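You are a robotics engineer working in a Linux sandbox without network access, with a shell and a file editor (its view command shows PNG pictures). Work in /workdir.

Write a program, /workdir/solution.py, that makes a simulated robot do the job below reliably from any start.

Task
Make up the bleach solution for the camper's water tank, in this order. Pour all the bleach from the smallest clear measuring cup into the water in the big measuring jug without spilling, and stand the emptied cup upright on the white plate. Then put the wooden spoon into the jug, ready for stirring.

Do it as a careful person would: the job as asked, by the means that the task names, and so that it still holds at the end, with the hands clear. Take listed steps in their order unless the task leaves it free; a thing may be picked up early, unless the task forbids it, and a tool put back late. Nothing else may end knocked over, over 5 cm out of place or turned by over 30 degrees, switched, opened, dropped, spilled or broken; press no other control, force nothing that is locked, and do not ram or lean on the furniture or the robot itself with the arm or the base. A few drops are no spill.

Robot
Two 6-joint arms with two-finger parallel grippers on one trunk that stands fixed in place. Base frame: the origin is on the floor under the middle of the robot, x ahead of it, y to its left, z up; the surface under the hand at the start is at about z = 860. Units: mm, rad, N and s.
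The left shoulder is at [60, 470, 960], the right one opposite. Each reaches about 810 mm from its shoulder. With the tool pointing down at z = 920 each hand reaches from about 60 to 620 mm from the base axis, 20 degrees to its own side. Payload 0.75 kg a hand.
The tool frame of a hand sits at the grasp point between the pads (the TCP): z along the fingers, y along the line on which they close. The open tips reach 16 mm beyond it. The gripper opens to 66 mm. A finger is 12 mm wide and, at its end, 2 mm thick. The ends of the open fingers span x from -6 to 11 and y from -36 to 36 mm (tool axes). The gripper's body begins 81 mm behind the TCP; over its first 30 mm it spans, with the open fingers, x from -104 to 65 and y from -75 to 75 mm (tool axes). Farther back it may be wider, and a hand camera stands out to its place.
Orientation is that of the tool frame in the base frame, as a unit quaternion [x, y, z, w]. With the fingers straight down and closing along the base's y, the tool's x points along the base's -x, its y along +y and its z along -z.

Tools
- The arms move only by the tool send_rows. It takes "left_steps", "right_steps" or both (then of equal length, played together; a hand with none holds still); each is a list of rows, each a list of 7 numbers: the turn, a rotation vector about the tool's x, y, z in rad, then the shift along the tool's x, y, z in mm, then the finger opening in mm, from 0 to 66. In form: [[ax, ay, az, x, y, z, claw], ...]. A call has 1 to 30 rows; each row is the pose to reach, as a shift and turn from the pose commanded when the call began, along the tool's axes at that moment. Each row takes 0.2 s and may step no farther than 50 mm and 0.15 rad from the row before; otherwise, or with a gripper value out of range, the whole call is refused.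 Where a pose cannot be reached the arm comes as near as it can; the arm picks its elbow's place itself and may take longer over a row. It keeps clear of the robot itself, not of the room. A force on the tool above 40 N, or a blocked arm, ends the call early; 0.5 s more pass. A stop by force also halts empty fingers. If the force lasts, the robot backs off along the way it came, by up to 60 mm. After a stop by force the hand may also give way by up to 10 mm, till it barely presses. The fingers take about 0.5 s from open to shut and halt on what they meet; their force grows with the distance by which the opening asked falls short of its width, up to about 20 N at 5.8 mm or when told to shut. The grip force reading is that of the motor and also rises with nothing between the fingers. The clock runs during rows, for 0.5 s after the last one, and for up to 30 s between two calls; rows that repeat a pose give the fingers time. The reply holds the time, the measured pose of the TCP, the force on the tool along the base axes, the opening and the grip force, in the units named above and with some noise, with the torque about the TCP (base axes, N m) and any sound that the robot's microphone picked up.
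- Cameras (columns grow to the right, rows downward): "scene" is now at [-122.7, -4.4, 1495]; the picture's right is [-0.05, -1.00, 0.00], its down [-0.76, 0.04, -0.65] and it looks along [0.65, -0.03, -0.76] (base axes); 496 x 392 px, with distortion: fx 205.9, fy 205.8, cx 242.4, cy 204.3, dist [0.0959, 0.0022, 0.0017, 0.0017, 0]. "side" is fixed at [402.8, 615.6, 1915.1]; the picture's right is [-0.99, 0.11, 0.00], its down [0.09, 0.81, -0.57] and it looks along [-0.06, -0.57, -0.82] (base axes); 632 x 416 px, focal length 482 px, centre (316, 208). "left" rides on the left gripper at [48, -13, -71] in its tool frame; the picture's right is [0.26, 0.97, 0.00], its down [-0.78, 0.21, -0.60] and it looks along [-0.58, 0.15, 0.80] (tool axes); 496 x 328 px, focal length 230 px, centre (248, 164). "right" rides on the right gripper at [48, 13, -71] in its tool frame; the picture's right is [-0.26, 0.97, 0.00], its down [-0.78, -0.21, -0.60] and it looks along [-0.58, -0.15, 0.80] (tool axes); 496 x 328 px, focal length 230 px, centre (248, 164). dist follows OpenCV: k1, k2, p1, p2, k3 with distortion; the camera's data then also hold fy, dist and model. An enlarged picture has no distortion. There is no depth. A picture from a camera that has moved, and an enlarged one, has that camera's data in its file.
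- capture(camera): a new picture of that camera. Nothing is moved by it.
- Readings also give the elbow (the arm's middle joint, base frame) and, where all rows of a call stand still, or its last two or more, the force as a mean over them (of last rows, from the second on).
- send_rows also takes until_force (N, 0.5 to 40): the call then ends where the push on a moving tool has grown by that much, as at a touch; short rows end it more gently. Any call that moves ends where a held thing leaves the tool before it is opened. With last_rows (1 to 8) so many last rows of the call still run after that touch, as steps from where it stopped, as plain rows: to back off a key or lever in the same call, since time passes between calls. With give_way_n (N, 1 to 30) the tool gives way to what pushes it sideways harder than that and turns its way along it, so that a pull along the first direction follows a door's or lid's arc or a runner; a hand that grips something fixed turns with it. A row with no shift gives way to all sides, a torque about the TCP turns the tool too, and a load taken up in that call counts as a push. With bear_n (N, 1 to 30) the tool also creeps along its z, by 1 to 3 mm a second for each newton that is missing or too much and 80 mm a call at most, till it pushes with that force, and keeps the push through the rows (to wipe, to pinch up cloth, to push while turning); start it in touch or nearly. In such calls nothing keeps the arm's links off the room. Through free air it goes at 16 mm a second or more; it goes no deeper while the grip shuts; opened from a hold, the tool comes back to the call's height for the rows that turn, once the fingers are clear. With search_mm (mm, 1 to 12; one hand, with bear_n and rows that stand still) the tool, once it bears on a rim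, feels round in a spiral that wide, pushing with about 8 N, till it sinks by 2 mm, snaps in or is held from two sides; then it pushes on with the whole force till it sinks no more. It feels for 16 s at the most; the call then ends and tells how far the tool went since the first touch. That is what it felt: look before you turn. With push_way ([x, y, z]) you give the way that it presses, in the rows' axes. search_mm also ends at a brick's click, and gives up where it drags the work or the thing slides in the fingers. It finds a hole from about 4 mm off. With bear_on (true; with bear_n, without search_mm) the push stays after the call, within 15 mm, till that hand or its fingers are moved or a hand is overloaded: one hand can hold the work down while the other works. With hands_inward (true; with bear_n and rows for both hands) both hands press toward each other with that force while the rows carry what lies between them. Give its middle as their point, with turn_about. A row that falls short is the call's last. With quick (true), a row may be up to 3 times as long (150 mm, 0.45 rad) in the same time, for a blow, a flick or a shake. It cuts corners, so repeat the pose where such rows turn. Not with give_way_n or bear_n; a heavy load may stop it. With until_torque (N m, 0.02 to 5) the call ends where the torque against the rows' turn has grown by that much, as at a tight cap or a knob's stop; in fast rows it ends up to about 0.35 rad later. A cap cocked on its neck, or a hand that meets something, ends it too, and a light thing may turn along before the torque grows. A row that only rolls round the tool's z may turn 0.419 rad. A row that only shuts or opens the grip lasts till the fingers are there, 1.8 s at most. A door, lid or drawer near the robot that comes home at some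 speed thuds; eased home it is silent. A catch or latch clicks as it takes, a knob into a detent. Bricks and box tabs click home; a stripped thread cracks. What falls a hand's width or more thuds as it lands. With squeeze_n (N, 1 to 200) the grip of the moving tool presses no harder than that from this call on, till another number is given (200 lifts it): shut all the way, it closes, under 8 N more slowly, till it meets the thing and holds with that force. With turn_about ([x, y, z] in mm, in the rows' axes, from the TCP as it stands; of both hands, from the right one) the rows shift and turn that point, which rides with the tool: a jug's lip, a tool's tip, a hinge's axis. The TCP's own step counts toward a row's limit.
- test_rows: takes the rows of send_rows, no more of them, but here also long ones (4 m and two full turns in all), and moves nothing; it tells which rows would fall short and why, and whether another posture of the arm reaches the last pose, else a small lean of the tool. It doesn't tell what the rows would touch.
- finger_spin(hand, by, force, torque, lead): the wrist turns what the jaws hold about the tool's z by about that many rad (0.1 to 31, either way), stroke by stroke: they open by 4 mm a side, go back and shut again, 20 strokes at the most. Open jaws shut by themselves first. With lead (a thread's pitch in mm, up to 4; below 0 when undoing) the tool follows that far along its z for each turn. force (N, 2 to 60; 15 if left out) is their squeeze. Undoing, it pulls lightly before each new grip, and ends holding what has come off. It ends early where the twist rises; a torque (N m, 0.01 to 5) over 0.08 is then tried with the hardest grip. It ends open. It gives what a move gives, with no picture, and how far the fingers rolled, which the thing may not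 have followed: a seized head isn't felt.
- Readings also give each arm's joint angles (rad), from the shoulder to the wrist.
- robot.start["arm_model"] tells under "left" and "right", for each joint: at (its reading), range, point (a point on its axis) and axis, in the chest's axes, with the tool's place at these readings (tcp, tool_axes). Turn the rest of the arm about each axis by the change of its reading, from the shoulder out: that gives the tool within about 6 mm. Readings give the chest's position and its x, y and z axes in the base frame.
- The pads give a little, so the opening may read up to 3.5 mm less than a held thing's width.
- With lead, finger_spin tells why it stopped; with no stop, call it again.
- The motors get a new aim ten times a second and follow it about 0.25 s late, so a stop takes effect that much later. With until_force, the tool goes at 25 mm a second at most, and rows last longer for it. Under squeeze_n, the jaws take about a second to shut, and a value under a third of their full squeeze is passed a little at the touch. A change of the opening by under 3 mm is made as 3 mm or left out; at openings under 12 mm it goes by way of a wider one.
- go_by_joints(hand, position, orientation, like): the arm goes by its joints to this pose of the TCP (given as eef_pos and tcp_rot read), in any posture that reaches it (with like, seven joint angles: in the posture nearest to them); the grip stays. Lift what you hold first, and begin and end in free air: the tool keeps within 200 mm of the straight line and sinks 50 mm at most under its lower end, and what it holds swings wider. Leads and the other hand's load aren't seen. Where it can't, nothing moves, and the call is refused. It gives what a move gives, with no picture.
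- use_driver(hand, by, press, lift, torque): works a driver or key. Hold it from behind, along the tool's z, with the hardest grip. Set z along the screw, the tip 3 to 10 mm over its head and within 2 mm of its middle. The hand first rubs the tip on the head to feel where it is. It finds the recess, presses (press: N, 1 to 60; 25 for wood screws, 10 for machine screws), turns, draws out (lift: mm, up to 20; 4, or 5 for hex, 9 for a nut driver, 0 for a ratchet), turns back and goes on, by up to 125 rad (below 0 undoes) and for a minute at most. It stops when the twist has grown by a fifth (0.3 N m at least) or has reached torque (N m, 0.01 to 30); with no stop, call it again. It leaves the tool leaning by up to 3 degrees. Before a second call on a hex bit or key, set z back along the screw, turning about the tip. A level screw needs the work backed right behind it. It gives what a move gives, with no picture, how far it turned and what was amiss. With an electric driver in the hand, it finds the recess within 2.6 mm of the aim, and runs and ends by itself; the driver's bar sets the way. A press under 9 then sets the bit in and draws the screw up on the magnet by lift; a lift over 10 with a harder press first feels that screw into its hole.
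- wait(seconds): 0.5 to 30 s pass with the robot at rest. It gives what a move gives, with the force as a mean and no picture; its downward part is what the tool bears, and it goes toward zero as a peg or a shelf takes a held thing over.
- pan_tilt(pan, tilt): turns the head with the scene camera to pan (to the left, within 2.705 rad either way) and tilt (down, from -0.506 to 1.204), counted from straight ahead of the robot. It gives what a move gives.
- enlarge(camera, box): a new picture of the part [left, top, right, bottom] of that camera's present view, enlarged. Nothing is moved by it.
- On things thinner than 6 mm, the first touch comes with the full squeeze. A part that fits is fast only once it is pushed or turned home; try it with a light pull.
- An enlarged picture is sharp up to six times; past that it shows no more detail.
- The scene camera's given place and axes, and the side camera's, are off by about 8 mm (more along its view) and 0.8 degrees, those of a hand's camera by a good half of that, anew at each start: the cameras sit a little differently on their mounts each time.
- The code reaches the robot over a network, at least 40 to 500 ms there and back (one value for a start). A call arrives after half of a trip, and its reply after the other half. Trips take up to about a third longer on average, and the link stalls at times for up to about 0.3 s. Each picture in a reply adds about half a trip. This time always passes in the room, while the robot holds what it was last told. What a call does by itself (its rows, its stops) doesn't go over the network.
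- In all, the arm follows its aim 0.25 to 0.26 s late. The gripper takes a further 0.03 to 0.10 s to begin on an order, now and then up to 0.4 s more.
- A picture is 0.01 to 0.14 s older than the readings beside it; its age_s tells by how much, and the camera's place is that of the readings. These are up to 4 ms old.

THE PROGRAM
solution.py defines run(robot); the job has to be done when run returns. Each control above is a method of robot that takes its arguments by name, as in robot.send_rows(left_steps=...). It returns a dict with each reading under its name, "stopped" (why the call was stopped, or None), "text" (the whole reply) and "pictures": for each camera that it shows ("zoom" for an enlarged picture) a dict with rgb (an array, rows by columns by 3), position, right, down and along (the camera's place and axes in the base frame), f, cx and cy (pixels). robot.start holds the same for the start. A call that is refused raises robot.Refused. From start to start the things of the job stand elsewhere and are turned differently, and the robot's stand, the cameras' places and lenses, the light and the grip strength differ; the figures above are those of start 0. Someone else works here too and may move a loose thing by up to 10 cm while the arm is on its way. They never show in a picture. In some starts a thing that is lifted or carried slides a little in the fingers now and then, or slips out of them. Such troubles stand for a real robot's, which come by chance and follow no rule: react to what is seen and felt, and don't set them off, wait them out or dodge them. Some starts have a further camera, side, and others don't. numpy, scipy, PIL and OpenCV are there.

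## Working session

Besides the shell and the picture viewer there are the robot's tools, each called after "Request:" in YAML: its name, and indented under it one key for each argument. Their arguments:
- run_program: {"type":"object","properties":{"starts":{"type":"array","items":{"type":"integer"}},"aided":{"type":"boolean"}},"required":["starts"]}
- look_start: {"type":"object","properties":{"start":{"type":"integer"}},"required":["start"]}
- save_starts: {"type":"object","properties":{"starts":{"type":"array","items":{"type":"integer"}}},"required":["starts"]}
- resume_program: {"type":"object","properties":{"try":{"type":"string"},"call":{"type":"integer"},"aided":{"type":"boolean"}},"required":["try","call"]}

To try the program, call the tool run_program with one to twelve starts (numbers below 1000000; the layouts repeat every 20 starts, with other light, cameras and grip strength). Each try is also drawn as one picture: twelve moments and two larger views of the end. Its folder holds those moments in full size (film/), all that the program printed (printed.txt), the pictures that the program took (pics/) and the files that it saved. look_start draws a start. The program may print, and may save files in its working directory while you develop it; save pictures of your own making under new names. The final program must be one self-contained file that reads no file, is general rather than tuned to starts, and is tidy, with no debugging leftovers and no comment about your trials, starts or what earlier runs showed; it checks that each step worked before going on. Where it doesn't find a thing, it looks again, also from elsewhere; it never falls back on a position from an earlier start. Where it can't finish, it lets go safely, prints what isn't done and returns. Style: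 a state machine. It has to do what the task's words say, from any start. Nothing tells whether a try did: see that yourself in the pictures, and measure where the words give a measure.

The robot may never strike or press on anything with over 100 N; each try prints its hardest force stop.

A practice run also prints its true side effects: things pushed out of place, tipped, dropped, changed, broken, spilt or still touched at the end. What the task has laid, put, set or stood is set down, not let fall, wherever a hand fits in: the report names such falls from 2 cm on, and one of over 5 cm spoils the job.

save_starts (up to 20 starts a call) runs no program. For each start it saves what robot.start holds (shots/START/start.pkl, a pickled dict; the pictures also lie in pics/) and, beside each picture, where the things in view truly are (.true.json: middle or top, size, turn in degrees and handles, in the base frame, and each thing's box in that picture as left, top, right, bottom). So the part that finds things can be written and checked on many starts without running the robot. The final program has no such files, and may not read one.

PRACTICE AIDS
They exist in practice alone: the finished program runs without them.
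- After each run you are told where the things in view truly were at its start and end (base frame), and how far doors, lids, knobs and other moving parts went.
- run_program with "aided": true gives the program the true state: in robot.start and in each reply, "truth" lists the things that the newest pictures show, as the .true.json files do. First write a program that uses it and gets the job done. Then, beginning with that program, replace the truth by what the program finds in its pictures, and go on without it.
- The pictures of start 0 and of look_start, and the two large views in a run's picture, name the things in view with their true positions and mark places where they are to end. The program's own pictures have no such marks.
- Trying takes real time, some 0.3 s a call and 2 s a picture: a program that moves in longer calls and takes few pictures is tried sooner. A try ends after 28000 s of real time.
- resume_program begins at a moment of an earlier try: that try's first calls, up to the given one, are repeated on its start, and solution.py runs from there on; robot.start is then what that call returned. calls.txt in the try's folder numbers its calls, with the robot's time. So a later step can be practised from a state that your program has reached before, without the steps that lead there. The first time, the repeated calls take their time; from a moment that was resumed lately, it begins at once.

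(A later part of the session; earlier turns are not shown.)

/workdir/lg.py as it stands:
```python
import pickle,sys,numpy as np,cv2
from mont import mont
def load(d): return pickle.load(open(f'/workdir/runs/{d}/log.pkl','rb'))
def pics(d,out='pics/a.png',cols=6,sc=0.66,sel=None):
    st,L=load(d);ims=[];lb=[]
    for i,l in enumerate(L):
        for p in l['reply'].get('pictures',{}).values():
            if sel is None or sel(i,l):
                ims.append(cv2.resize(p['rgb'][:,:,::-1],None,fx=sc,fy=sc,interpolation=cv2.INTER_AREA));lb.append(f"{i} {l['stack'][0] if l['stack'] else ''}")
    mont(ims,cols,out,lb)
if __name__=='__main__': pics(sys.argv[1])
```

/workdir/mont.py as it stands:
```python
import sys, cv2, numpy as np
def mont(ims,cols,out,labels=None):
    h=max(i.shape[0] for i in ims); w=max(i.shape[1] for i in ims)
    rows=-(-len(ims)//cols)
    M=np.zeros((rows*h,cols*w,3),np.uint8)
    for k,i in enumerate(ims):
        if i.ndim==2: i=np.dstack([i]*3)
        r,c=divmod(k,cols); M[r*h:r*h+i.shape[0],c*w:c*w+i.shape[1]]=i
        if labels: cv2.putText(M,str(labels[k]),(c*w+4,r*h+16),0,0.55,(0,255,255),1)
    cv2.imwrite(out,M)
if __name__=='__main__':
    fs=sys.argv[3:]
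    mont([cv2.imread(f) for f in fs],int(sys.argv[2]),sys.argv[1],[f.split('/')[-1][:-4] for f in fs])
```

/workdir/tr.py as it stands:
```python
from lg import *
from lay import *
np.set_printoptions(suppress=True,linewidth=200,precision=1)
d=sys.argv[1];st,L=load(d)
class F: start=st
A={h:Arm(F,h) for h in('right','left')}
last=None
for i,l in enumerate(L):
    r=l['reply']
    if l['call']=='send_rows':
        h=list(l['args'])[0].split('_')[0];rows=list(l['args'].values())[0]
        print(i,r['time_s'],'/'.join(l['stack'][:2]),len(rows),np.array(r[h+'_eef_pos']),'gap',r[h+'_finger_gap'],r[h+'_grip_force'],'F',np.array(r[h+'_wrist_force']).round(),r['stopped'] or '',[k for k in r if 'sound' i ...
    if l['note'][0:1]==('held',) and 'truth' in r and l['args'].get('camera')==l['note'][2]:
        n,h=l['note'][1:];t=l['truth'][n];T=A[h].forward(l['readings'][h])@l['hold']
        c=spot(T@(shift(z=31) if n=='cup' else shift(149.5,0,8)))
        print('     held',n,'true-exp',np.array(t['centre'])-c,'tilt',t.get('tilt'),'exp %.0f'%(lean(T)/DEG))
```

```bash
cd /workdir && python3 tr.py 005_start4 | cut -c1-190; echo; ls runs/005_start4 runs/005_start4/film; cat runs/005_start4/printed.txt | tail -5; cat dv.py lay.py
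```

```text
6 7.0 take_cup/travel 12 [ 511.2 -162.8 1087.8] gap 65.9 0.1 F [-17. -14. -10.]  []
9 10.9 take_cup/travel 11 [ 527.6 -112.5  962.2] gap 65.9 0.1 F [2. 4. 7.]  []
12 13.2 take_cup/slide 6 [580.5 -99.5 928. ] gap 65.9 0.0 F [-15. -13.   3.]  []
15 15.8 take_cup/slide 7 [620.  -90.8 898.4] gap 65.9 0.1 F [-17. -14.   4.]  []
18 18.0 take_cup/grip 2 [621.5 -90.5 899.2] gap 47.4 33.2 F [-15. -15.   4.]  []
     held cup true-exp [-1.  8.  0.] tilt 0 exp 0
21 21.4 pour/slide 11 [ 621.4  -91.1 1066.9] gap 47.4 33.3 F [-14. -12. -10.]  []
23 24.4 pour/slide 10 [ 521.3   59.2 1063.1] gap 47.4 33.0 F [-19. -26. -10.]  []
     held cup true-exp [3.  3.4 2.3] tilt 2 exp 1
27 28.6 pour/move 14 [ 538.    65.2 1074.4] gap 47.4 33.3 F [22. 28.  4.]  []
     held cup true-exp [ 4.4  8.5 12.4] tilt 47 exp 45
30 32.7 pour/move 14 [ 522.6   85.6 1070.1] gap 45.8 32.1 F [-2. -3.  4.]  []
     held cup true-exp [-4.6 18.7 16.9] tilt 92 exp 89
33 36.2 pour/move 12 [ 504.6  103.5 1074.3] gap 45.8 32.7 F [ -8. -17.  -2.]  []
     held cup true-exp [-9.2 22.3 11.6] tilt 121 exp 116
37 46.0 pour/move 30 [ 525.9   61.3 1070.4] gap 44.2 26.8 F [-20. -27. -10.]  []
38 47.3 pour/move 2 [ 520.1   62.8 1067.1] gap 0.0 24.9 F [-2. -3. -1.] stopped in row 2 (right hand): the held thing left the tool; the commanded pose is now the measured one ['heard']

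runs/005_start4:
calls.txt
film
film.png
log.pkl
pics
printed.txt
solution.py

runs/005_start4/film:
00_0s.png
01_3s.png
02_3s.png
03_11s.png
04_16s.png
05_21s.png
06_21s.png
07_29s.png
08_36s.png
09_46s.png
10_46s.png
11_47s.png
  File "solution.py", line 297, in check
    raise Setback(f"the {self.hand} arm was stopped: {reply['stopped']}")
<run_path>.Setback: the right arm was stopped: stopped in row 2 (right hand): the held thing left the tool; the commanded pose is now the measured one

cpu 1 s
import numpy as np, cv2, pickle
from scipy.spatial.transform import Rotation as Rot
from scipy.optimize import least_squares
from scipy.ndimage import map_coordinates, gaussian_filter
from mont import mont
class Cam:
    def __init__(s,pic):
        s.p=np.array(pic['position'],float);R=np.array([pic['right'],pic['down'],pic['along']],float)
        u,_,v=np.linalg.svd(R);s.R=u@v;s.f=pic['f'];s.c=np.array([pic['cx'],pic['cy']]);s.rgb=pic['rgb']
    def proj(s,P):
        X=(np.asarray(P)-s.p)@s.R.T;return s.f*X[...,:2]/X[...,2:]+s.c
    def moved(s,x):
        import copy;c=copy.copy(s);c.p=s.p+x[:3];c.R=s.R@Rot.from_rotvec(x[3:]).as_matrix().T;return c
def circ(c,r,z,n=72):
    a=np.linspace(0,2*np.pi,n,endpoint=False);return np.c_[c[0]+r*np.cos(a),c[1]+r*np.sin(a),np.full(n,z)]
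def jugaxis(t):
    y=np.radians(t['yaw']);return np.array(t['centre'][:2])-14.5*np.array([np.cos(y),np.sin(y)])
def draw(cam,T,sc=1):
    im=cv2.resize(cam.rgb[:,:,::-1],None,fx=sc,fy=sc,interpolation=cv2.INTER_CUBIC)
    c=T['small measuring cup']['centre'];j=jugaxis(T['measuring jug']);p=T['side plate']['centre']
    for P in [circ(c,27,922),circ(c,20.5,860),circ(j,60,1005),circ(j,50,860),circ(p,100,880)]:
        for u in cam.proj(P): cv2.circle(im,tuple(np.round((u)*sc).astype(int)),1,(0,0,255),-1)
    return im
def feats(rgb,s=1.0):
    L=np.log(cv2.GaussianBlur(rgb.astype(np.float32),(0,0),s)+12)
    return np.dstack([L.mean(2),(L[...,0]+L[...,1])/2-L[...,2],L[...,0]-L[...,1]])
def samp(F,uv):
    sh=uv.shape[:-1];u=uv.reshape(-1,1,2).astype(np.float32)
    n=len(u);pad=(-n)%1000
    u=np.concatenate([u,np.zeros((pad,1,2),np.float32)]).reshape(-1,1000,2)
    o=cv2.remap(F,u-0.5,None,cv2.INTER_LINEAR,borderMode=cv2.BORDER_CONSTANT,borderValue=(np.nan,)*4)
    return o.reshape(-1,F.shape[2])[:n].reshape(*sh,F.shape[2])
def vessel(eye,c,r0,r1,h,z0=860,n=24,skip=None):
    base=np.array([c[0],c[1],z0]);d=eye-base;k=(r1-r0)/h;a0=np.arctan2(d[1],d[0]);da=np.arccos(np.clip((r0+k*d[2])/np.hypot(d[0],d[1]),-1,1))
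    A=[];Z=[];TT=[]
    a=a0+np.linspace(da,2*np.pi-da,n);A+=[a];Z+=[np.full(n,h)];TT+=[np.c_[-np.sin(a),np.cos(a),0*a]]
    a=a0+np.linspace(-da,da,n//2);A+=[a];Z+=[np.zeros(n//2)];TT+=[np.c_[-np.sin(a),np.cos(a),0*a]]
    for s in(-1,1):
        a=np.full(n//2,a0+s*da);A+=[a];Z+=[np.linspace(.1,.9,n//2)*h];TT+=[np.c_[k*np.cos(a),k*np.sin(a),1+0*a]]
    a=np.concatenate(A);z=np.concatenate(Z);r=r0+k*z
    P=base+np.c_[r*np.cos(a),r*np.sin(a),z];T=np.vstack(TT);I=np.tile(base+[0,0,h/2],(len(a),1))
    if skip is not None:
        P[:,:2]+=(np.c_[np.cos(a),np.sin(a)]*(12.5*np.exp(-(np.angle(np.exp(1j*(a-skip)))/0.3)**2)*np.clip((z-h+35)/35,0,1)**2)[:,None])
    return P,T,I
def disc(c,r,z,n=48):
    P=circ(c,r,z,n);I=np.tile([c[0],c[1],z],(n,1));return P,np.cross([0,0,1],P-I)/r,I
def normals(cam,P,T,I):
    u=cam.proj(P);t=cam.proj(P+T)-u;n=t[:,::-1]*[1,-1];n/=np.linalg.norm(n,axis=1,keepdims=True)+1e-9
    n*=np.sign(((u-cam.proj(I))*n).sum(1))[:,None];return u,n
def find(F,u,n,L):
    t=np.arange(-L-2,L+2.1,0.5);S=samp(F,u[:,None]+t[None,:,None]*n[:,None])
    D=S[:,4:]-S[:,:-4];t=t[2:-2]
    E=np.maximum(D[...,1],0)*2+np.abs(D[...,0])*0.7
    E=np.where(S[:,:-4,0]>4.2,E,0);E=np.where(S[:,4:,0]>3.9,E,0)
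    E=np.nan_to_num(E);k=(E*np.exp(-.5*(t/L)**2)).argmax(1);e=E[np.arange(len(u)),k]
    return u+t[k,None]*n,np.clip(e/0.25,0,1)**2
def fit(F,model,x0,sig,Ls=(20,14,9,6,4,3)):
    x=np.array(x0,float);x0=x.copy()
    for L in Ls:
        u,n=normals(*model(x));m,w=find(F,u,n,L)
        def res(x):
            c,P,_,_=model(x);r=((c.proj(P)-m)*n).sum(1)*w/(L/5);return np.r_[np.sign(r)*np.sqrt(np.log1p(r*r)),(x-x0)/sig]
        x=least_squares(res,x,x_scale=sig,max_nfev=20).x
    c,P,_,_=model(x);r=((c.proj(P)-m)*n).sum(1)
    return x,m,w,r
import pickle, json, numpy as np
from core import *
NM={'small measuring cup':'cup','measuring jug':'jug','side plate':'plate','wooden spoon':'spoon'}
def truth_things(L):
    o={}
    for t in L:
        n=NM.get(t['name'])
        if not n or 'yaw' not in t: continue
        P=standing(t['centre'][0],t['centre'][1],np.radians(t['yaw']))
        if n=='jug': P=P@shift(-14.5)
        if n=='spoon': P=P@turn(Z,np.pi)@shift(-149.5)
        o[n]=P
    return o
class Fake:
    def __init__(s,i): s.start=pickle.load(open(f'/workdir/shots/{i}/start.pkl','rb'))
def layout(i):
    L=[]
    for c in ['scene','side']: L+=json.load(open(f'/workdir/shots/{i}/pics/000_{c}.true.json'))['things']
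    return truth_things(L)
```

```bash
cd /workdir && python3 tr.py 005_start2 | cut -c1-190 | tail -8; echo; python3 tr.py 005_start9 | cut -c1-190 | tail -20; python3 lg.py 005_start4
```

```text
55 66.8 set_cup/travel 7 [ 300.9 -467.9 1180. ] gap 66.0 0.0 F [ 1.  1. -9.]  []
57 69.4 take_spoon/travel 8 [ 426.6  281.4 1093.3] gap 66.0 0.0 F [-8.  4. -2.]  []
60 76.8 take_spoon/travel 30 [414.5 253.1 992.7] gap 44.0 0.0 F [ 2. -1.  7.]  []
61 77.9 take_spoon/travel 2 [412.9 251.9 986. ] gap 44.0 0.1 F [ 2. -3.  8.]  []
64 80.2 take_spoon/slide 6 [429.6 250.4 926.5] gap 44.0 0.0 F [ 2. -1.  7.]  []
67 82.9 take_spoon/slide 8 [442.6 248.9 875.8] gap 44.0 0.3 F [ 1. -2. 14.]  []
70 84.6 take_spoon/grip 2 [445.1 253.8 875.4] gap 10.6 33.5 F [-1.  3. 12.]  []
71 86.9 dip_spoon/slide 10 [443.1 254.2 977.9] gap 0.0 26.0 F [ 2. -1.  1.] stopped in row 5 (left hand): the held thing left the tool; the commanded pose is now the measured one []

69 75.3 take_spoon/grip 2 [555.3 259.5 877.5] gap 0.0 16.3 F [ 1. -1.  4.]  []
70 79.8 fetch_spoon/move 20 [538.6 355.5 909. ] gap 0.0 16.5 F [-20.   8.  -1.]  []
71 81.6 fetch_spoon/slide 6 [538.2 357.  881.4] gap 0.0 16.9 F [ 5. -3. 14.]  []
72 83.0 fetch_spoon/grip 2 [545.3 356.8 883.4] gap 42.9 0.0 F [19. -7. 12.]  []
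73 84.8 fetch_spoon/slide 5 [544.3 325.6 937. ] gap 44.2 0.2 F [-16.   9.  -5.]  []
74 90.2 take_spoon/travel 24 [ 457.2  418.2 1087.5] gap 44.2 0.0 F [16. -4.  7.]  []
77 93.3 take_spoon/travel 7 [563.1 284.5 984.8] gap 44.2 0.1 F [-19.   7.  -4.]  []
80 95.4 take_spoon/slide 6 [580.5 279.  919.1] gap 44.2 0.1 F [ 4. -2.  6.]  []
83 97.9 take_spoon/slide 8 [591.8 276.3 877. ] gap 44.5 0.1 F [-27.   8.  12.]  []
86 99.3 take_spoon/grip 2 [597.4 282.3 876.4] gap 9.6 32.7 F [-19.   9.   8.]  []
87 104.3 fetch_spoon/move 22 [534.8 288.6 910.1] gap 9.3 32.8 F [-19.   9.  -2.]  []
88 106.1 fetch_spoon/slide 6 [537.4 288.6 884. ] gap 9.3 32.9 F [10. -6. 18.]  []
89 107.3 fetch_spoon/grip 2 [540.6 289.8 880.4] gap 43.5 0.1 F [16. -7. 11.]  []
90 108.9 fetch_spoon/slide 5 [537.  272.9 939.1] gap 44.5 0.1 F [-2.  1. -8.]  []
91 114.3 take_spoon/travel 24 [ 457.1  358.8 1088.5] gap 44.5 0.1 F [16. -5.  7.]  []
94 118.6 take_spoon/travel 16 [525.6 427.  989.3] gap 44.5 0.1 F [-18.  -1.  -5.]  []
97 120.7 take_spoon/slide 6 [528.6 410.5 923.8] gap 44.5 0.1 F [4. 1. 6.]  []
100 123.2 take_spoon/slide 8 [531.9 395.9 876.9] gap 45.1 2.2 F [ 3.  4. 15.]  []
103 124.6 take_spoon/grip 2 [531.2 394.  876.6] gap 10.9 33.2 F [ 0.  3. 14.]  []
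104 127.1 dip_spoon/slide 10 [ 532.   394.7 1058.5] gap 0.0 25.6 F [11. -0.  7.] stopped in row 8 (left hand): the held thing left the tool; the commanded pose is now the measured one []
```

View /workdir/pics/a.png

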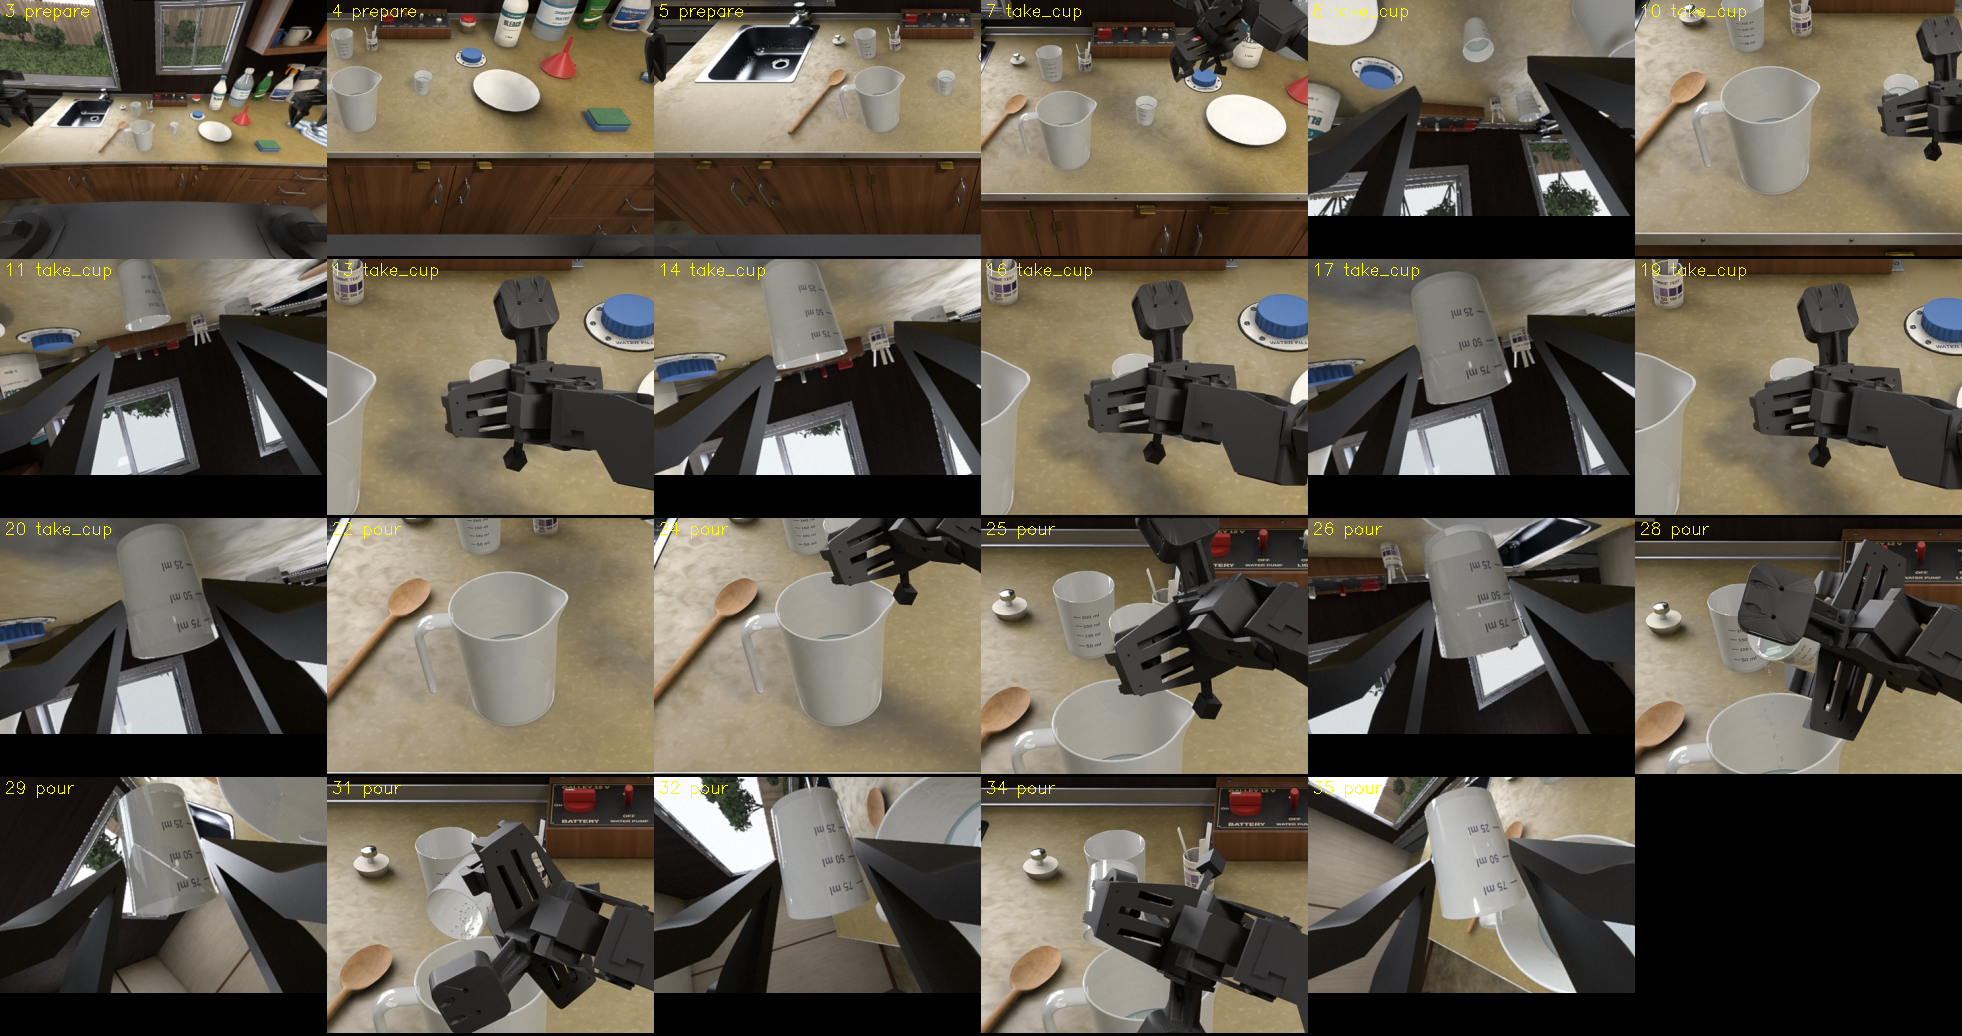

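```bash
cd /workdir && for s in 0 1; do echo == $s; python3 tr.py 004_start$s | grep -E "held|grip|pour" | cut -c1-110; done; for s in 2 3 5 6 7 8 9; do echo == $s; python3 tr.py 005_start$s | grep -E "held|grip" | cut -c1-90; done
```

```text
== 0
18 17.7 take_cup/grip 2 [ 386.6 -287.8  898.6] gap 47.0 20.0 F [-3. -2.  5.]  []
     held cup true-exp [-3. -5.  0.] tilt 0 exp 0
21 20.8 pour/slide 11 [ 386.3 -287.7 1068.6] gap 47.0 20.2 F [  2.   2. -10.]  []
23 23.5 pour/slide 9 [ 437.2 -152.7 1059.9] gap 47.0 20.2 F [ -9. -10.  -3.]  []
     held cup true-exp [ 1.2 -1.9  2.3] tilt 1 exp 2
27 27.7 pour/move 15 [ 452.8 -157.2 1069.9] gap 47.0 19.9 F [-4. -7. -0.]  []
     held cup true-exp [0.5 4.1 1.6] tilt 48 exp 49
30 31.9 pour/move 15 [ 454.2 -131.5 1060.8] gap 46.6 19.6 F [-1. -1.  3.]  []
     held cup true-exp [-1.9  6.9 -3.1] tilt 92 exp 94
33 35.6 pour/move 13 [ 449.4 -114.3 1058.6] gap 46.6 19.3 F [ -6. -14.  -2.]  []
     held cup true-exp [-4.2  5.7 -7.6] tilt 114 exp 116
37 45.1 pour/move 30 [ 445.1 -161.6 1070.7] gap 46.6 19.2 F [ 6. 10. -2.]  []
38 46.9 pour/move 6 [ 437.  -151.9 1063.9] gap 46.6 19.2 F [ -6. -12.  -3.]  []
     held cup true-exp [-3.1 -3.5  0.3] tilt 1 exp 0
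     held cup true-exp [-3.3 -4.8  0.5] tilt 1 exp 0
48 56.7 set_cup/grip 2 [ 479.6 -438.5  903.9] gap 65.9 0.3 F [1. 2. 5.]  []
69 76.6 take_spoon/grip 2 [369.5 287.8 876.3] gap 10.7 20.5 F [11. -7.  1.]  []
     held spoon true-exp [ 0.2  5.6 -3.3] tilt 5 exp 1
     held spoon true-exp [ 2.3 -6.1  9.5] tilt 97 exp 92
     held spoon true-exp [ 1.2 -7.8  7.5] tilt 97 exp 92
82 94.2 dip_spoon/grip 2 [ 445.4  -49.7 1057.4] gap 44.0 0.1 F [0. 1. 0.]  []
== 1
18 18.6 take_cup/grip 2 [ 506.8 -199.9  898.7] gap 46.4 32.3 F [-8. -9.  3.]  []
     held cup true-exp [1. 1. 1.] tilt 3 exp 0
21 22.1 pour/slide 11 [ 505.8 -200.2 1068.3] gap 46.4 32.2 F [ 1. -1. -9.]  []
23 27.0 pour/slide 19 [ 554.9   45.5 1057.6] gap 46.4 32.1 F [-25. -22.  -9.]  []
24 28.3 pour/slide 3 [ 554.1   45.7 1072. ] gap 46.4 31.7 F [ -7.  -7. -10.]  []
25 29.7 pour/slide 3 [ 551.7   46.8 1063.4] gap 46.4 32.2 F [ 9.  7. -3.]  []
     held cup true-exp [-0.2  2.  -0.8] tilt 3 exp 2
29 34.3 pour/move 15 [ 555.8   63.1 1060.5] gap 46.4 31.4 F [-23. -20.  -8.]  []
     held cup true-exp [-1.   1.9 -2.8] tilt 46 exp 49
32 38.6 pour/move 15 [ 574.7   51.4 1061.8] gap 46.4 32.0 F [15. 15.  5.]  []
     held cup true-exp [-0.4  1.4 -3.2] tilt 91 exp 94
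35 42.5 pour/move 13 [ 586.4   39.  1059.3] gap 46.4 31.0 F [8. 7. 4.]  []
     held cup true-exp [-1.8  3.3 -3.7] tilt 116 exp 116
39 52.6 pour/move 30 [ 549.8   56.  1076.8] gap 46.4 31.8 F [-6. -4. -9.]  []
40 54.5 pour/move 6 [ 554.1   46.8 1067. ] gap 46.4 31.7 F [24. 23.  5.]  []
     held cup true-exp [ 0.3  1.3 -0.7] tilt 4 exp 1
     held cup true-exp [-1.1  2.  -1.9] tilt 4 exp 1
50 66.2 set_cup/grip 2 [ 580.  -362.5  902.7] gap 66.0 0.1 F [0. 1. 3.]  []
71 88.8 take_spoon/grip 2 [466.5 291.5 878.2] gap 10.8 32.2 F [-15.   5.   5.]  []
     held spoon true-exp [-2.7 -0.6 -2.2] tilt 2 exp 1
     held spoon true-exp [ 0.1 -2.8  2.9] tilt 103 exp 100
     held spoon true-exp [-1.3 -3.7  0.6] tilt 102 exp 100
83 105.0 dip_spoon/grip 2 [ 522.9   56.7 1057.1] gap 43.6 0.1 F [ 2. -1.  4.]  []
== 2
18 17.7 take_cup/grip 2 [ 543.9 -134.3  897.2] gap 46.6 32.4 F [-11. -11.   3.]  []
     held cup true-exp [ 1.  9. -0.] tilt 0 exp 0
     held cup true-exp [3.4 6.9 2.5] tilt 2 exp 2
     held cup true-exp [ 3.2 11.9  6.8] tilt 51 exp 49
     held cup true-exp [-0.6 16.4  6.1] tilt 95 exp 93
     held cup true-exp [-2.1 17.6  3.7] tilt 119 exp 116
     held cup true-exp [-0.7  9.6 -4. ] tilt 2 exp 1
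     held cup true-exp [-0.8  8.5 -4.2] tilt 2 exp 1
48 58.1 set_cup/grip 2 [ 408.9 -295.2  903.9] gap 66.0 0.1 F [-0.  4.  5.]  []
70 84.6 take_spoon/grip 2 [445.1 253.8 875.4] gap 10.6 33.5 F [-1.  3. 12.]  []
71 86.9 dip_spoon/slide 10 [443.1 254.2 977.9] gap 0.0 26.0 F [ 2. -1.  1.] stopped in row
== 3
18 21.7 take_cup/grip 2 [449.2 -64.8 897.5] gap 46.9 32.6 F [-5. -9.  2.]  []
     held cup true-exp [ 3. 10. -0.] tilt 0 exp 0
     held cup true-exp [ 0.5 13.5  2.2] tilt 3 exp 2
     held cup true-exp [-2.  15.1  1.4] tilt 51 exp 49
     held cup true-exp [-5.2 15.4  0.7] tilt 97 exp 94
     held cup true-exp [-4.5 13.4 -0.9] tilt 119 exp 116
     held cup true-exp [-2.   6.5 -9.1] tilt 5 exp 1
     held cup true-exp [-3.3  7.7 -8.4] tilt 3 exp 2
48 69.1 set_cup/grip 2 [ 341.9 -345.3  905.1] gap 65.7 0.0 F [-2. -2.  5.]  []
69 93.2 take_spoon/grip 2 [427.7 290.9 876.4] gap 10.9 33.4 F [ 0.  2. 15.]  []
     held spoon true-exp [-3.1 -3.  -0.3] tilt 2 exp 1
     held spoon true-exp [-5.2 -2.9 -3.2] tilt 99 exp 99
     held spoon true-exp [-4.4 -1.4 -5. ] tilt 100 exp 101
81 110.3 dip_spoon/grip 2 [ 393.6   75.  1061.9] gap 43.9 0.1 F [ 2. -1. -1.]  []
== 5
22 19.8 take_cup/grip 2 [617.7 -83.9 899.9] gap 45.8 32.8 F [4. 2. 0.]  []
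     held cup true-exp [-5.  4.  1.] tilt 0 exp 0
     held cup true-exp [-4.2  5.8  8.9] tilt 3 exp 1
     held cup true-exp [-5.1  9.1  8.2] tilt 48 exp 49
     held cup true-exp [-7.8 10.4  6.7] tilt 93 exp 93
     held cup true-exp [-8.3  8.7  5.2] tilt 116 exp 115
     held cup true-exp [-4.8 10.5  4.6] tilt 2 exp 0
     held cup true-exp [-4.2 11.3  3.6] tilt 2 exp 0
52 58.5 set_cup/grip 2 [ 543.6 -342.4  903.6] gap 66.0 0.2 F [ 1. -0.  5.]  []
73 79.1 take_spoon/grip 2 [590.6 256.4 876.7] gap 9.5 33.5 F [-4.  0.  7.]  []
76 87.6 fetch_spoon/grip 2 [535.7 229.7 880. ] gap 43.5 0.1 F [ 9. -5.  9.]  []
90 106.1 take_spoon/grip 2 [533.3 333.2 876.3] gap 10.8 33.4 F [-5.  2.  8.]  []
     held spoon true-exp [-1.8 -1.8  1.5] tilt 1 exp 1
     held spoon true-exp [ 3.  -3.2  1.9] tilt 93 exp 92
     held spoon true-exp [ 3.9  1.6 -5. ] tilt 92 exp 93
102 120.8 dip_spoon/grip 2 [ 529.9   54.6 1063.5] gap 43.8 0.0 F [ 2. -0.  4.]  []
== 6
18 23.9 take_cup/grip 2 [381.1 -84.9 900.5] gap 46.1 33.2 F [-9. -8.  4.]  []
     held cup true-exp [-6.  2.  0.] tilt 1 exp 0
     held cup true-exp [-1.7 -0.8  3.8] tilt 3 exp 1
     held cup true-exp [-1.8 -0.5  5.9] tilt 52 exp 49
     held cup true-exp [-2.7  0.7  7.6] tilt 96 exp 93
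     held cup true-exp [-2.3  1.9  8. ] tilt 118 exp 115
     held cup true-exp [1.4 2.4 5.8] tilt 3 exp 0
     held cup true-exp [1.8 3.9 6.2] tilt 3 exp 0
48 75.6 set_cup/grip 2 [ 458.8 -368.4  905.6] gap 65.9 0.1 F [ 3. -2.  6.]  []
69 103.1 take_spoon/grip 2 [402.1 212.7 875.5] gap 10.8 32.4 F [ 6.  2. 16.]  []
     held spoon true-exp [-2.1 -0.7  1.2] tilt 5 exp 1
     held spoon true-exp [7.2 8.4 0.6] tilt 108 exp 110
     held spoon true-exp [ 8.7  7.5 -2.2] tilt 109 exp 111
81 121.5 dip_spoon/grip 2 [ 409.3   98.  1056.3] gap 43.6 0.1 F [ 3. -3.  6.]  []
== 7
18 17.5 take_cup/grip 2 [452.  -82.7 899. ] gap 46.7 30.3 F [ -7. -12.   3.]  []
     held cup true-exp [2. 9. 0.] tilt 1 exp 0
     held cup true-exp [ 3.6  9.6 -2.1] tilt 4 exp 2
     held cup true-exp [ 2.9 14.3  5. ] tilt 48 exp 45
     held cup true-exp [-2.3 21.3  9.2] tilt 92 exp 89
     held cup true-exp [-6.4 24.1  8.2] tilt 121 exp 116
     held cup true-exp [  2.1   9.8 -13.7] tilt 4 exp 1
     held cup true-exp [  0.5  12.8 -12.6] tilt 0 exp 2
48 55.0 set_cup/grip 2 [ 427.2 -279.   906.4] gap 65.9 0.0 F [ 0. -1.  3.]  []
69 78.3 take_spoon/grip 2 [517.3 296.9 876.6] gap 10.9 30.1 F [-11.   0.   8.]  []
     held spoon true-exp [ 3.2  0.5 -1. ] tilt 3 exp 0
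     held spoon true-exp [ 1.9 -4.7  9.6] tilt 99 exp 92
     held spoon true-exp [ 2.4 -9.9  9.8] tilt 99 exp 92
82 98.3 dip_spoon/grip 2 [ 472.2   46.2 1056.1] gap 43.8 0.0 F [ 2. -5.  3.]  []
== 8
18 17.1 take_cup/grip 2 [552.6 -15.9 898.3] gap 47.4 32.5 F [-8. -5.  3.]  []
     held cup true-exp [ 4. -1.  1.] tilt 0 exp 0
     held cup true-exp [ 0.7 -0.8 -3.6] tilt 2 exp 1
     held cup true-exp [ 2.5 -0.8 -2. ] tilt 50 exp 50
     held cup true-exp [ 2.  -0.5 -2.2] tilt 94 exp 94
     held cup true-exp [ 1.9  0.6 -1.6] tilt 115 exp 115
     held cup true-exp [ 3.6 -4.7 -0.7] tilt 1 exp 0
     held cup true-exp [ 3.2 -4.  -0.1] tilt 1 exp 0
48 61.0 set_cup/grip 2 [ 488.2 -354.   905.3] gap 66.0 0.3 F [ 2. -1. -2.]  []
69 83.0 take_spoon/grip 2 [500.2 328.5 875.3] gap 10.8 32.2 F [ 9. -1. 16.]  []
     held spoon true-exp [-1.3 -1.6  0.7] tilt 5 exp 0
     held spoon true-exp [2.9 7.4 4.4] tilt 84 exp 83
     held spoon true-exp [ 3.6  9.9 -1.9] tilt 83 exp 84
81 98.0 dip_spoon/grip 2 [ 356.2   60.2 1062.6] gap 43.9 0.0 F [ 2. -1.  6.]  []
== 9
18 16.3 take_cup/grip 2 [572.9 -10.9 899. ] gap 46.4 33.0 F [-11.  -8.   4.]  []
     held cup true-exp [-7.  4. -0.] tilt 1 exp 0
     held cup true-exp [-6.2  2.8 10. ] tilt 2 exp 1
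     held cup true-exp [-8.8  7.1 14.2] tilt 45 exp 45
     held cup true-exp [-14.9  14.   14. ] tilt 87 exp 87
     held cup true-exp [-17.7  14.4  10.7] tilt 117 exp 116
     held cup true-exp [-7.6  4.8 -2. ] tilt 1 exp 1
     held cup true-exp [-8.3  6.3 -1.1] tilt 1 exp 1
48 53.4 set_cup/grip 2 [ 567.4 -342.7  905. ] gap 65.9 0.2 F [2. 1. 5.]  []
69 75.3 take_spoon/grip 2 [555.3 259.5 877.5] gap 0.0 16.3 F [ 1. -1.  4.]  []
72 83.0 fetch_spoon/grip 2 [545.3 356.8 883.4] gap 42.9 0.0 F [19. -7. 12.]  []
86 99.3 take_spoon/grip 2 [597.4 282.3 876.4] gap 9.6 32.7 F [-19.   9.   8.]  []
89 107.3 fetch_spoon/grip 2 [540.6 289.8 880.4] gap 43.5 0.1 F [16. -7. 11.]  []
103 124.6 take_spoon/grip 2 [531.2 394.  876.6] gap 10.9 33.2 F [ 0.  3. 14.]  []
104 127.1 dip_spoon/slide 10 [ 532.   394.7 1058.5] gap 0.0 25.6 F [11. -0.  7.] stopped i
```

```bash
cd /workdir && cat > f1.py <<'E'
from lg import *
from lay import *
ims=[]
for d,idx in (('004_start0',None),('005_start3',None),('005_start7',None)):
    st,L=load(d)
    for i,l in enumerate(L):
        if l['call']=='enlarge' and l['args']['camera']!='scene' and l['stack'][0] in('take_cup','take_spoon'):
            print(d,i,l['args'],l['stack'][0],round(l['reply']['pictures']['zoom']['f']), [k for k in l['reply'] if k not in('pictures','truth','text')][:20] if i<9 else '')
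st,L=load('004_start0')
print(L[38]['reply'].keys())
st4,L4=load('005_start4');print(L4[38]['reply']['heard'],L4[38]['reply']['text'][:700])
for d in ('004_start0','005_start3'):
    st,L=load(d)
    for h in('right','left'):
        p=st['pictures'][h];ims.append(cv2.resize((255*(p['rgb'][:,:,::-1]/255)**.6).astype(np.uint8),None,fx=2,fy=2,interpolation=cv2.INTER_CUBIC))
mont(ims,2,'pics/a.png')
E
python3 f1.py | cut -c1-900 | awk 'NR<9 || NR>24'
```

```text
004_start0 8 {'camera': 'right', 'box': [0, 0, 496, 328]} take_cup 230 ['stopped', '1.00 times; it has an f, cx and cy of its own']
004_start0 11 {'camera': 'right', 'box': [0, 0, 496, 328]} take_cup 230 
004_start0 14 {'camera': 'right', 'box': [0, 0, 496, 328]} take_cup 230 
004_start0 17 {'camera': 'right', 'box': [0, 0, 496, 328]} take_cup 230 
004_start0 20 {'camera': 'right', 'box': [0, 0, 496, 328]} take_cup 230 
004_start0 59 {'camera': 'left', 'box': [0, 0, 473, 313]} take_spoon 240 
004_start0 62 {'camera': 'left', 'box': [47, 0, 476, 284]} take_spoon 265 
004_start0 65 {'camera': 'left', 'box': [0, 0, 496, 328]} take_spoon 230 
005_start7 62 {'camera': 'left', 'box': [31, 0, 496, 308]} take_spoon 244 
005_start7 65 {'camera': 'left', 'box': [0, 0, 496, 328]} take_spoon 230 
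005_start7 68 {'camera': 'left', 'box': [0, 0, 496, 328]} take_spoon 230 
dict_keys(['stopped', 'text', 'time_s', 'left_eef_pos', 'left_tcp_rot', 'left_wrist_force', 'left_torque', 'left_finger_gap', 'left_grip_force', 'left_joint angles', 'left_elbow', 'right_eef_pos', 'right_tcp_rot', 'right_wrist_force', 'right_torque', 'right_finger_gap', 'right_grip_force', 'right_joint angles', 'right_elbow', "right joints allow a turn about the tool's z of", 'chest position', 'chest axes', 'head pan, tilt', 'truth', 'pictures'])
thud time_s: 47.3
left_eef_pos: [299.8, 469.7, 1182.3]
left_tcp_rot: [0.001, 1.0, -0.001, 0.001]
left_wrist_force: [-2.1, 0.0, -1.4]
left_torque: [0.0, -0.06, 0.05]
left_finger_gap: 65.9
left_grip_force: 0.1
left_joint angles: [0.0, -0.314, 0.0, 1.48, 0.002, 1.976, -0.002]
left_elbow: [24.1, 470.2, 1264.0]
right_eef_pos: [520.1, 62.8, 1067.1]
right_tcp_rot: [-0.294, 0.834, 0.148, 0.443]
right_wrist_force: [-2.0, -2.8, -1.1]
right_torque: [0.25, -0.27, 0.1]
right_finger_gap: 0.0
right_grip_force: 24.9
right_joint angles: [0.918, 0.737, 0.0, 0.709, -0.307, 0.766, 0.356]
right_elbow: [209.0, -275.0, 1142.0]
right joints allow a turn about the tool's z of: [2.618, -3.316]
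chest position: [0.0, -0.0, 
```

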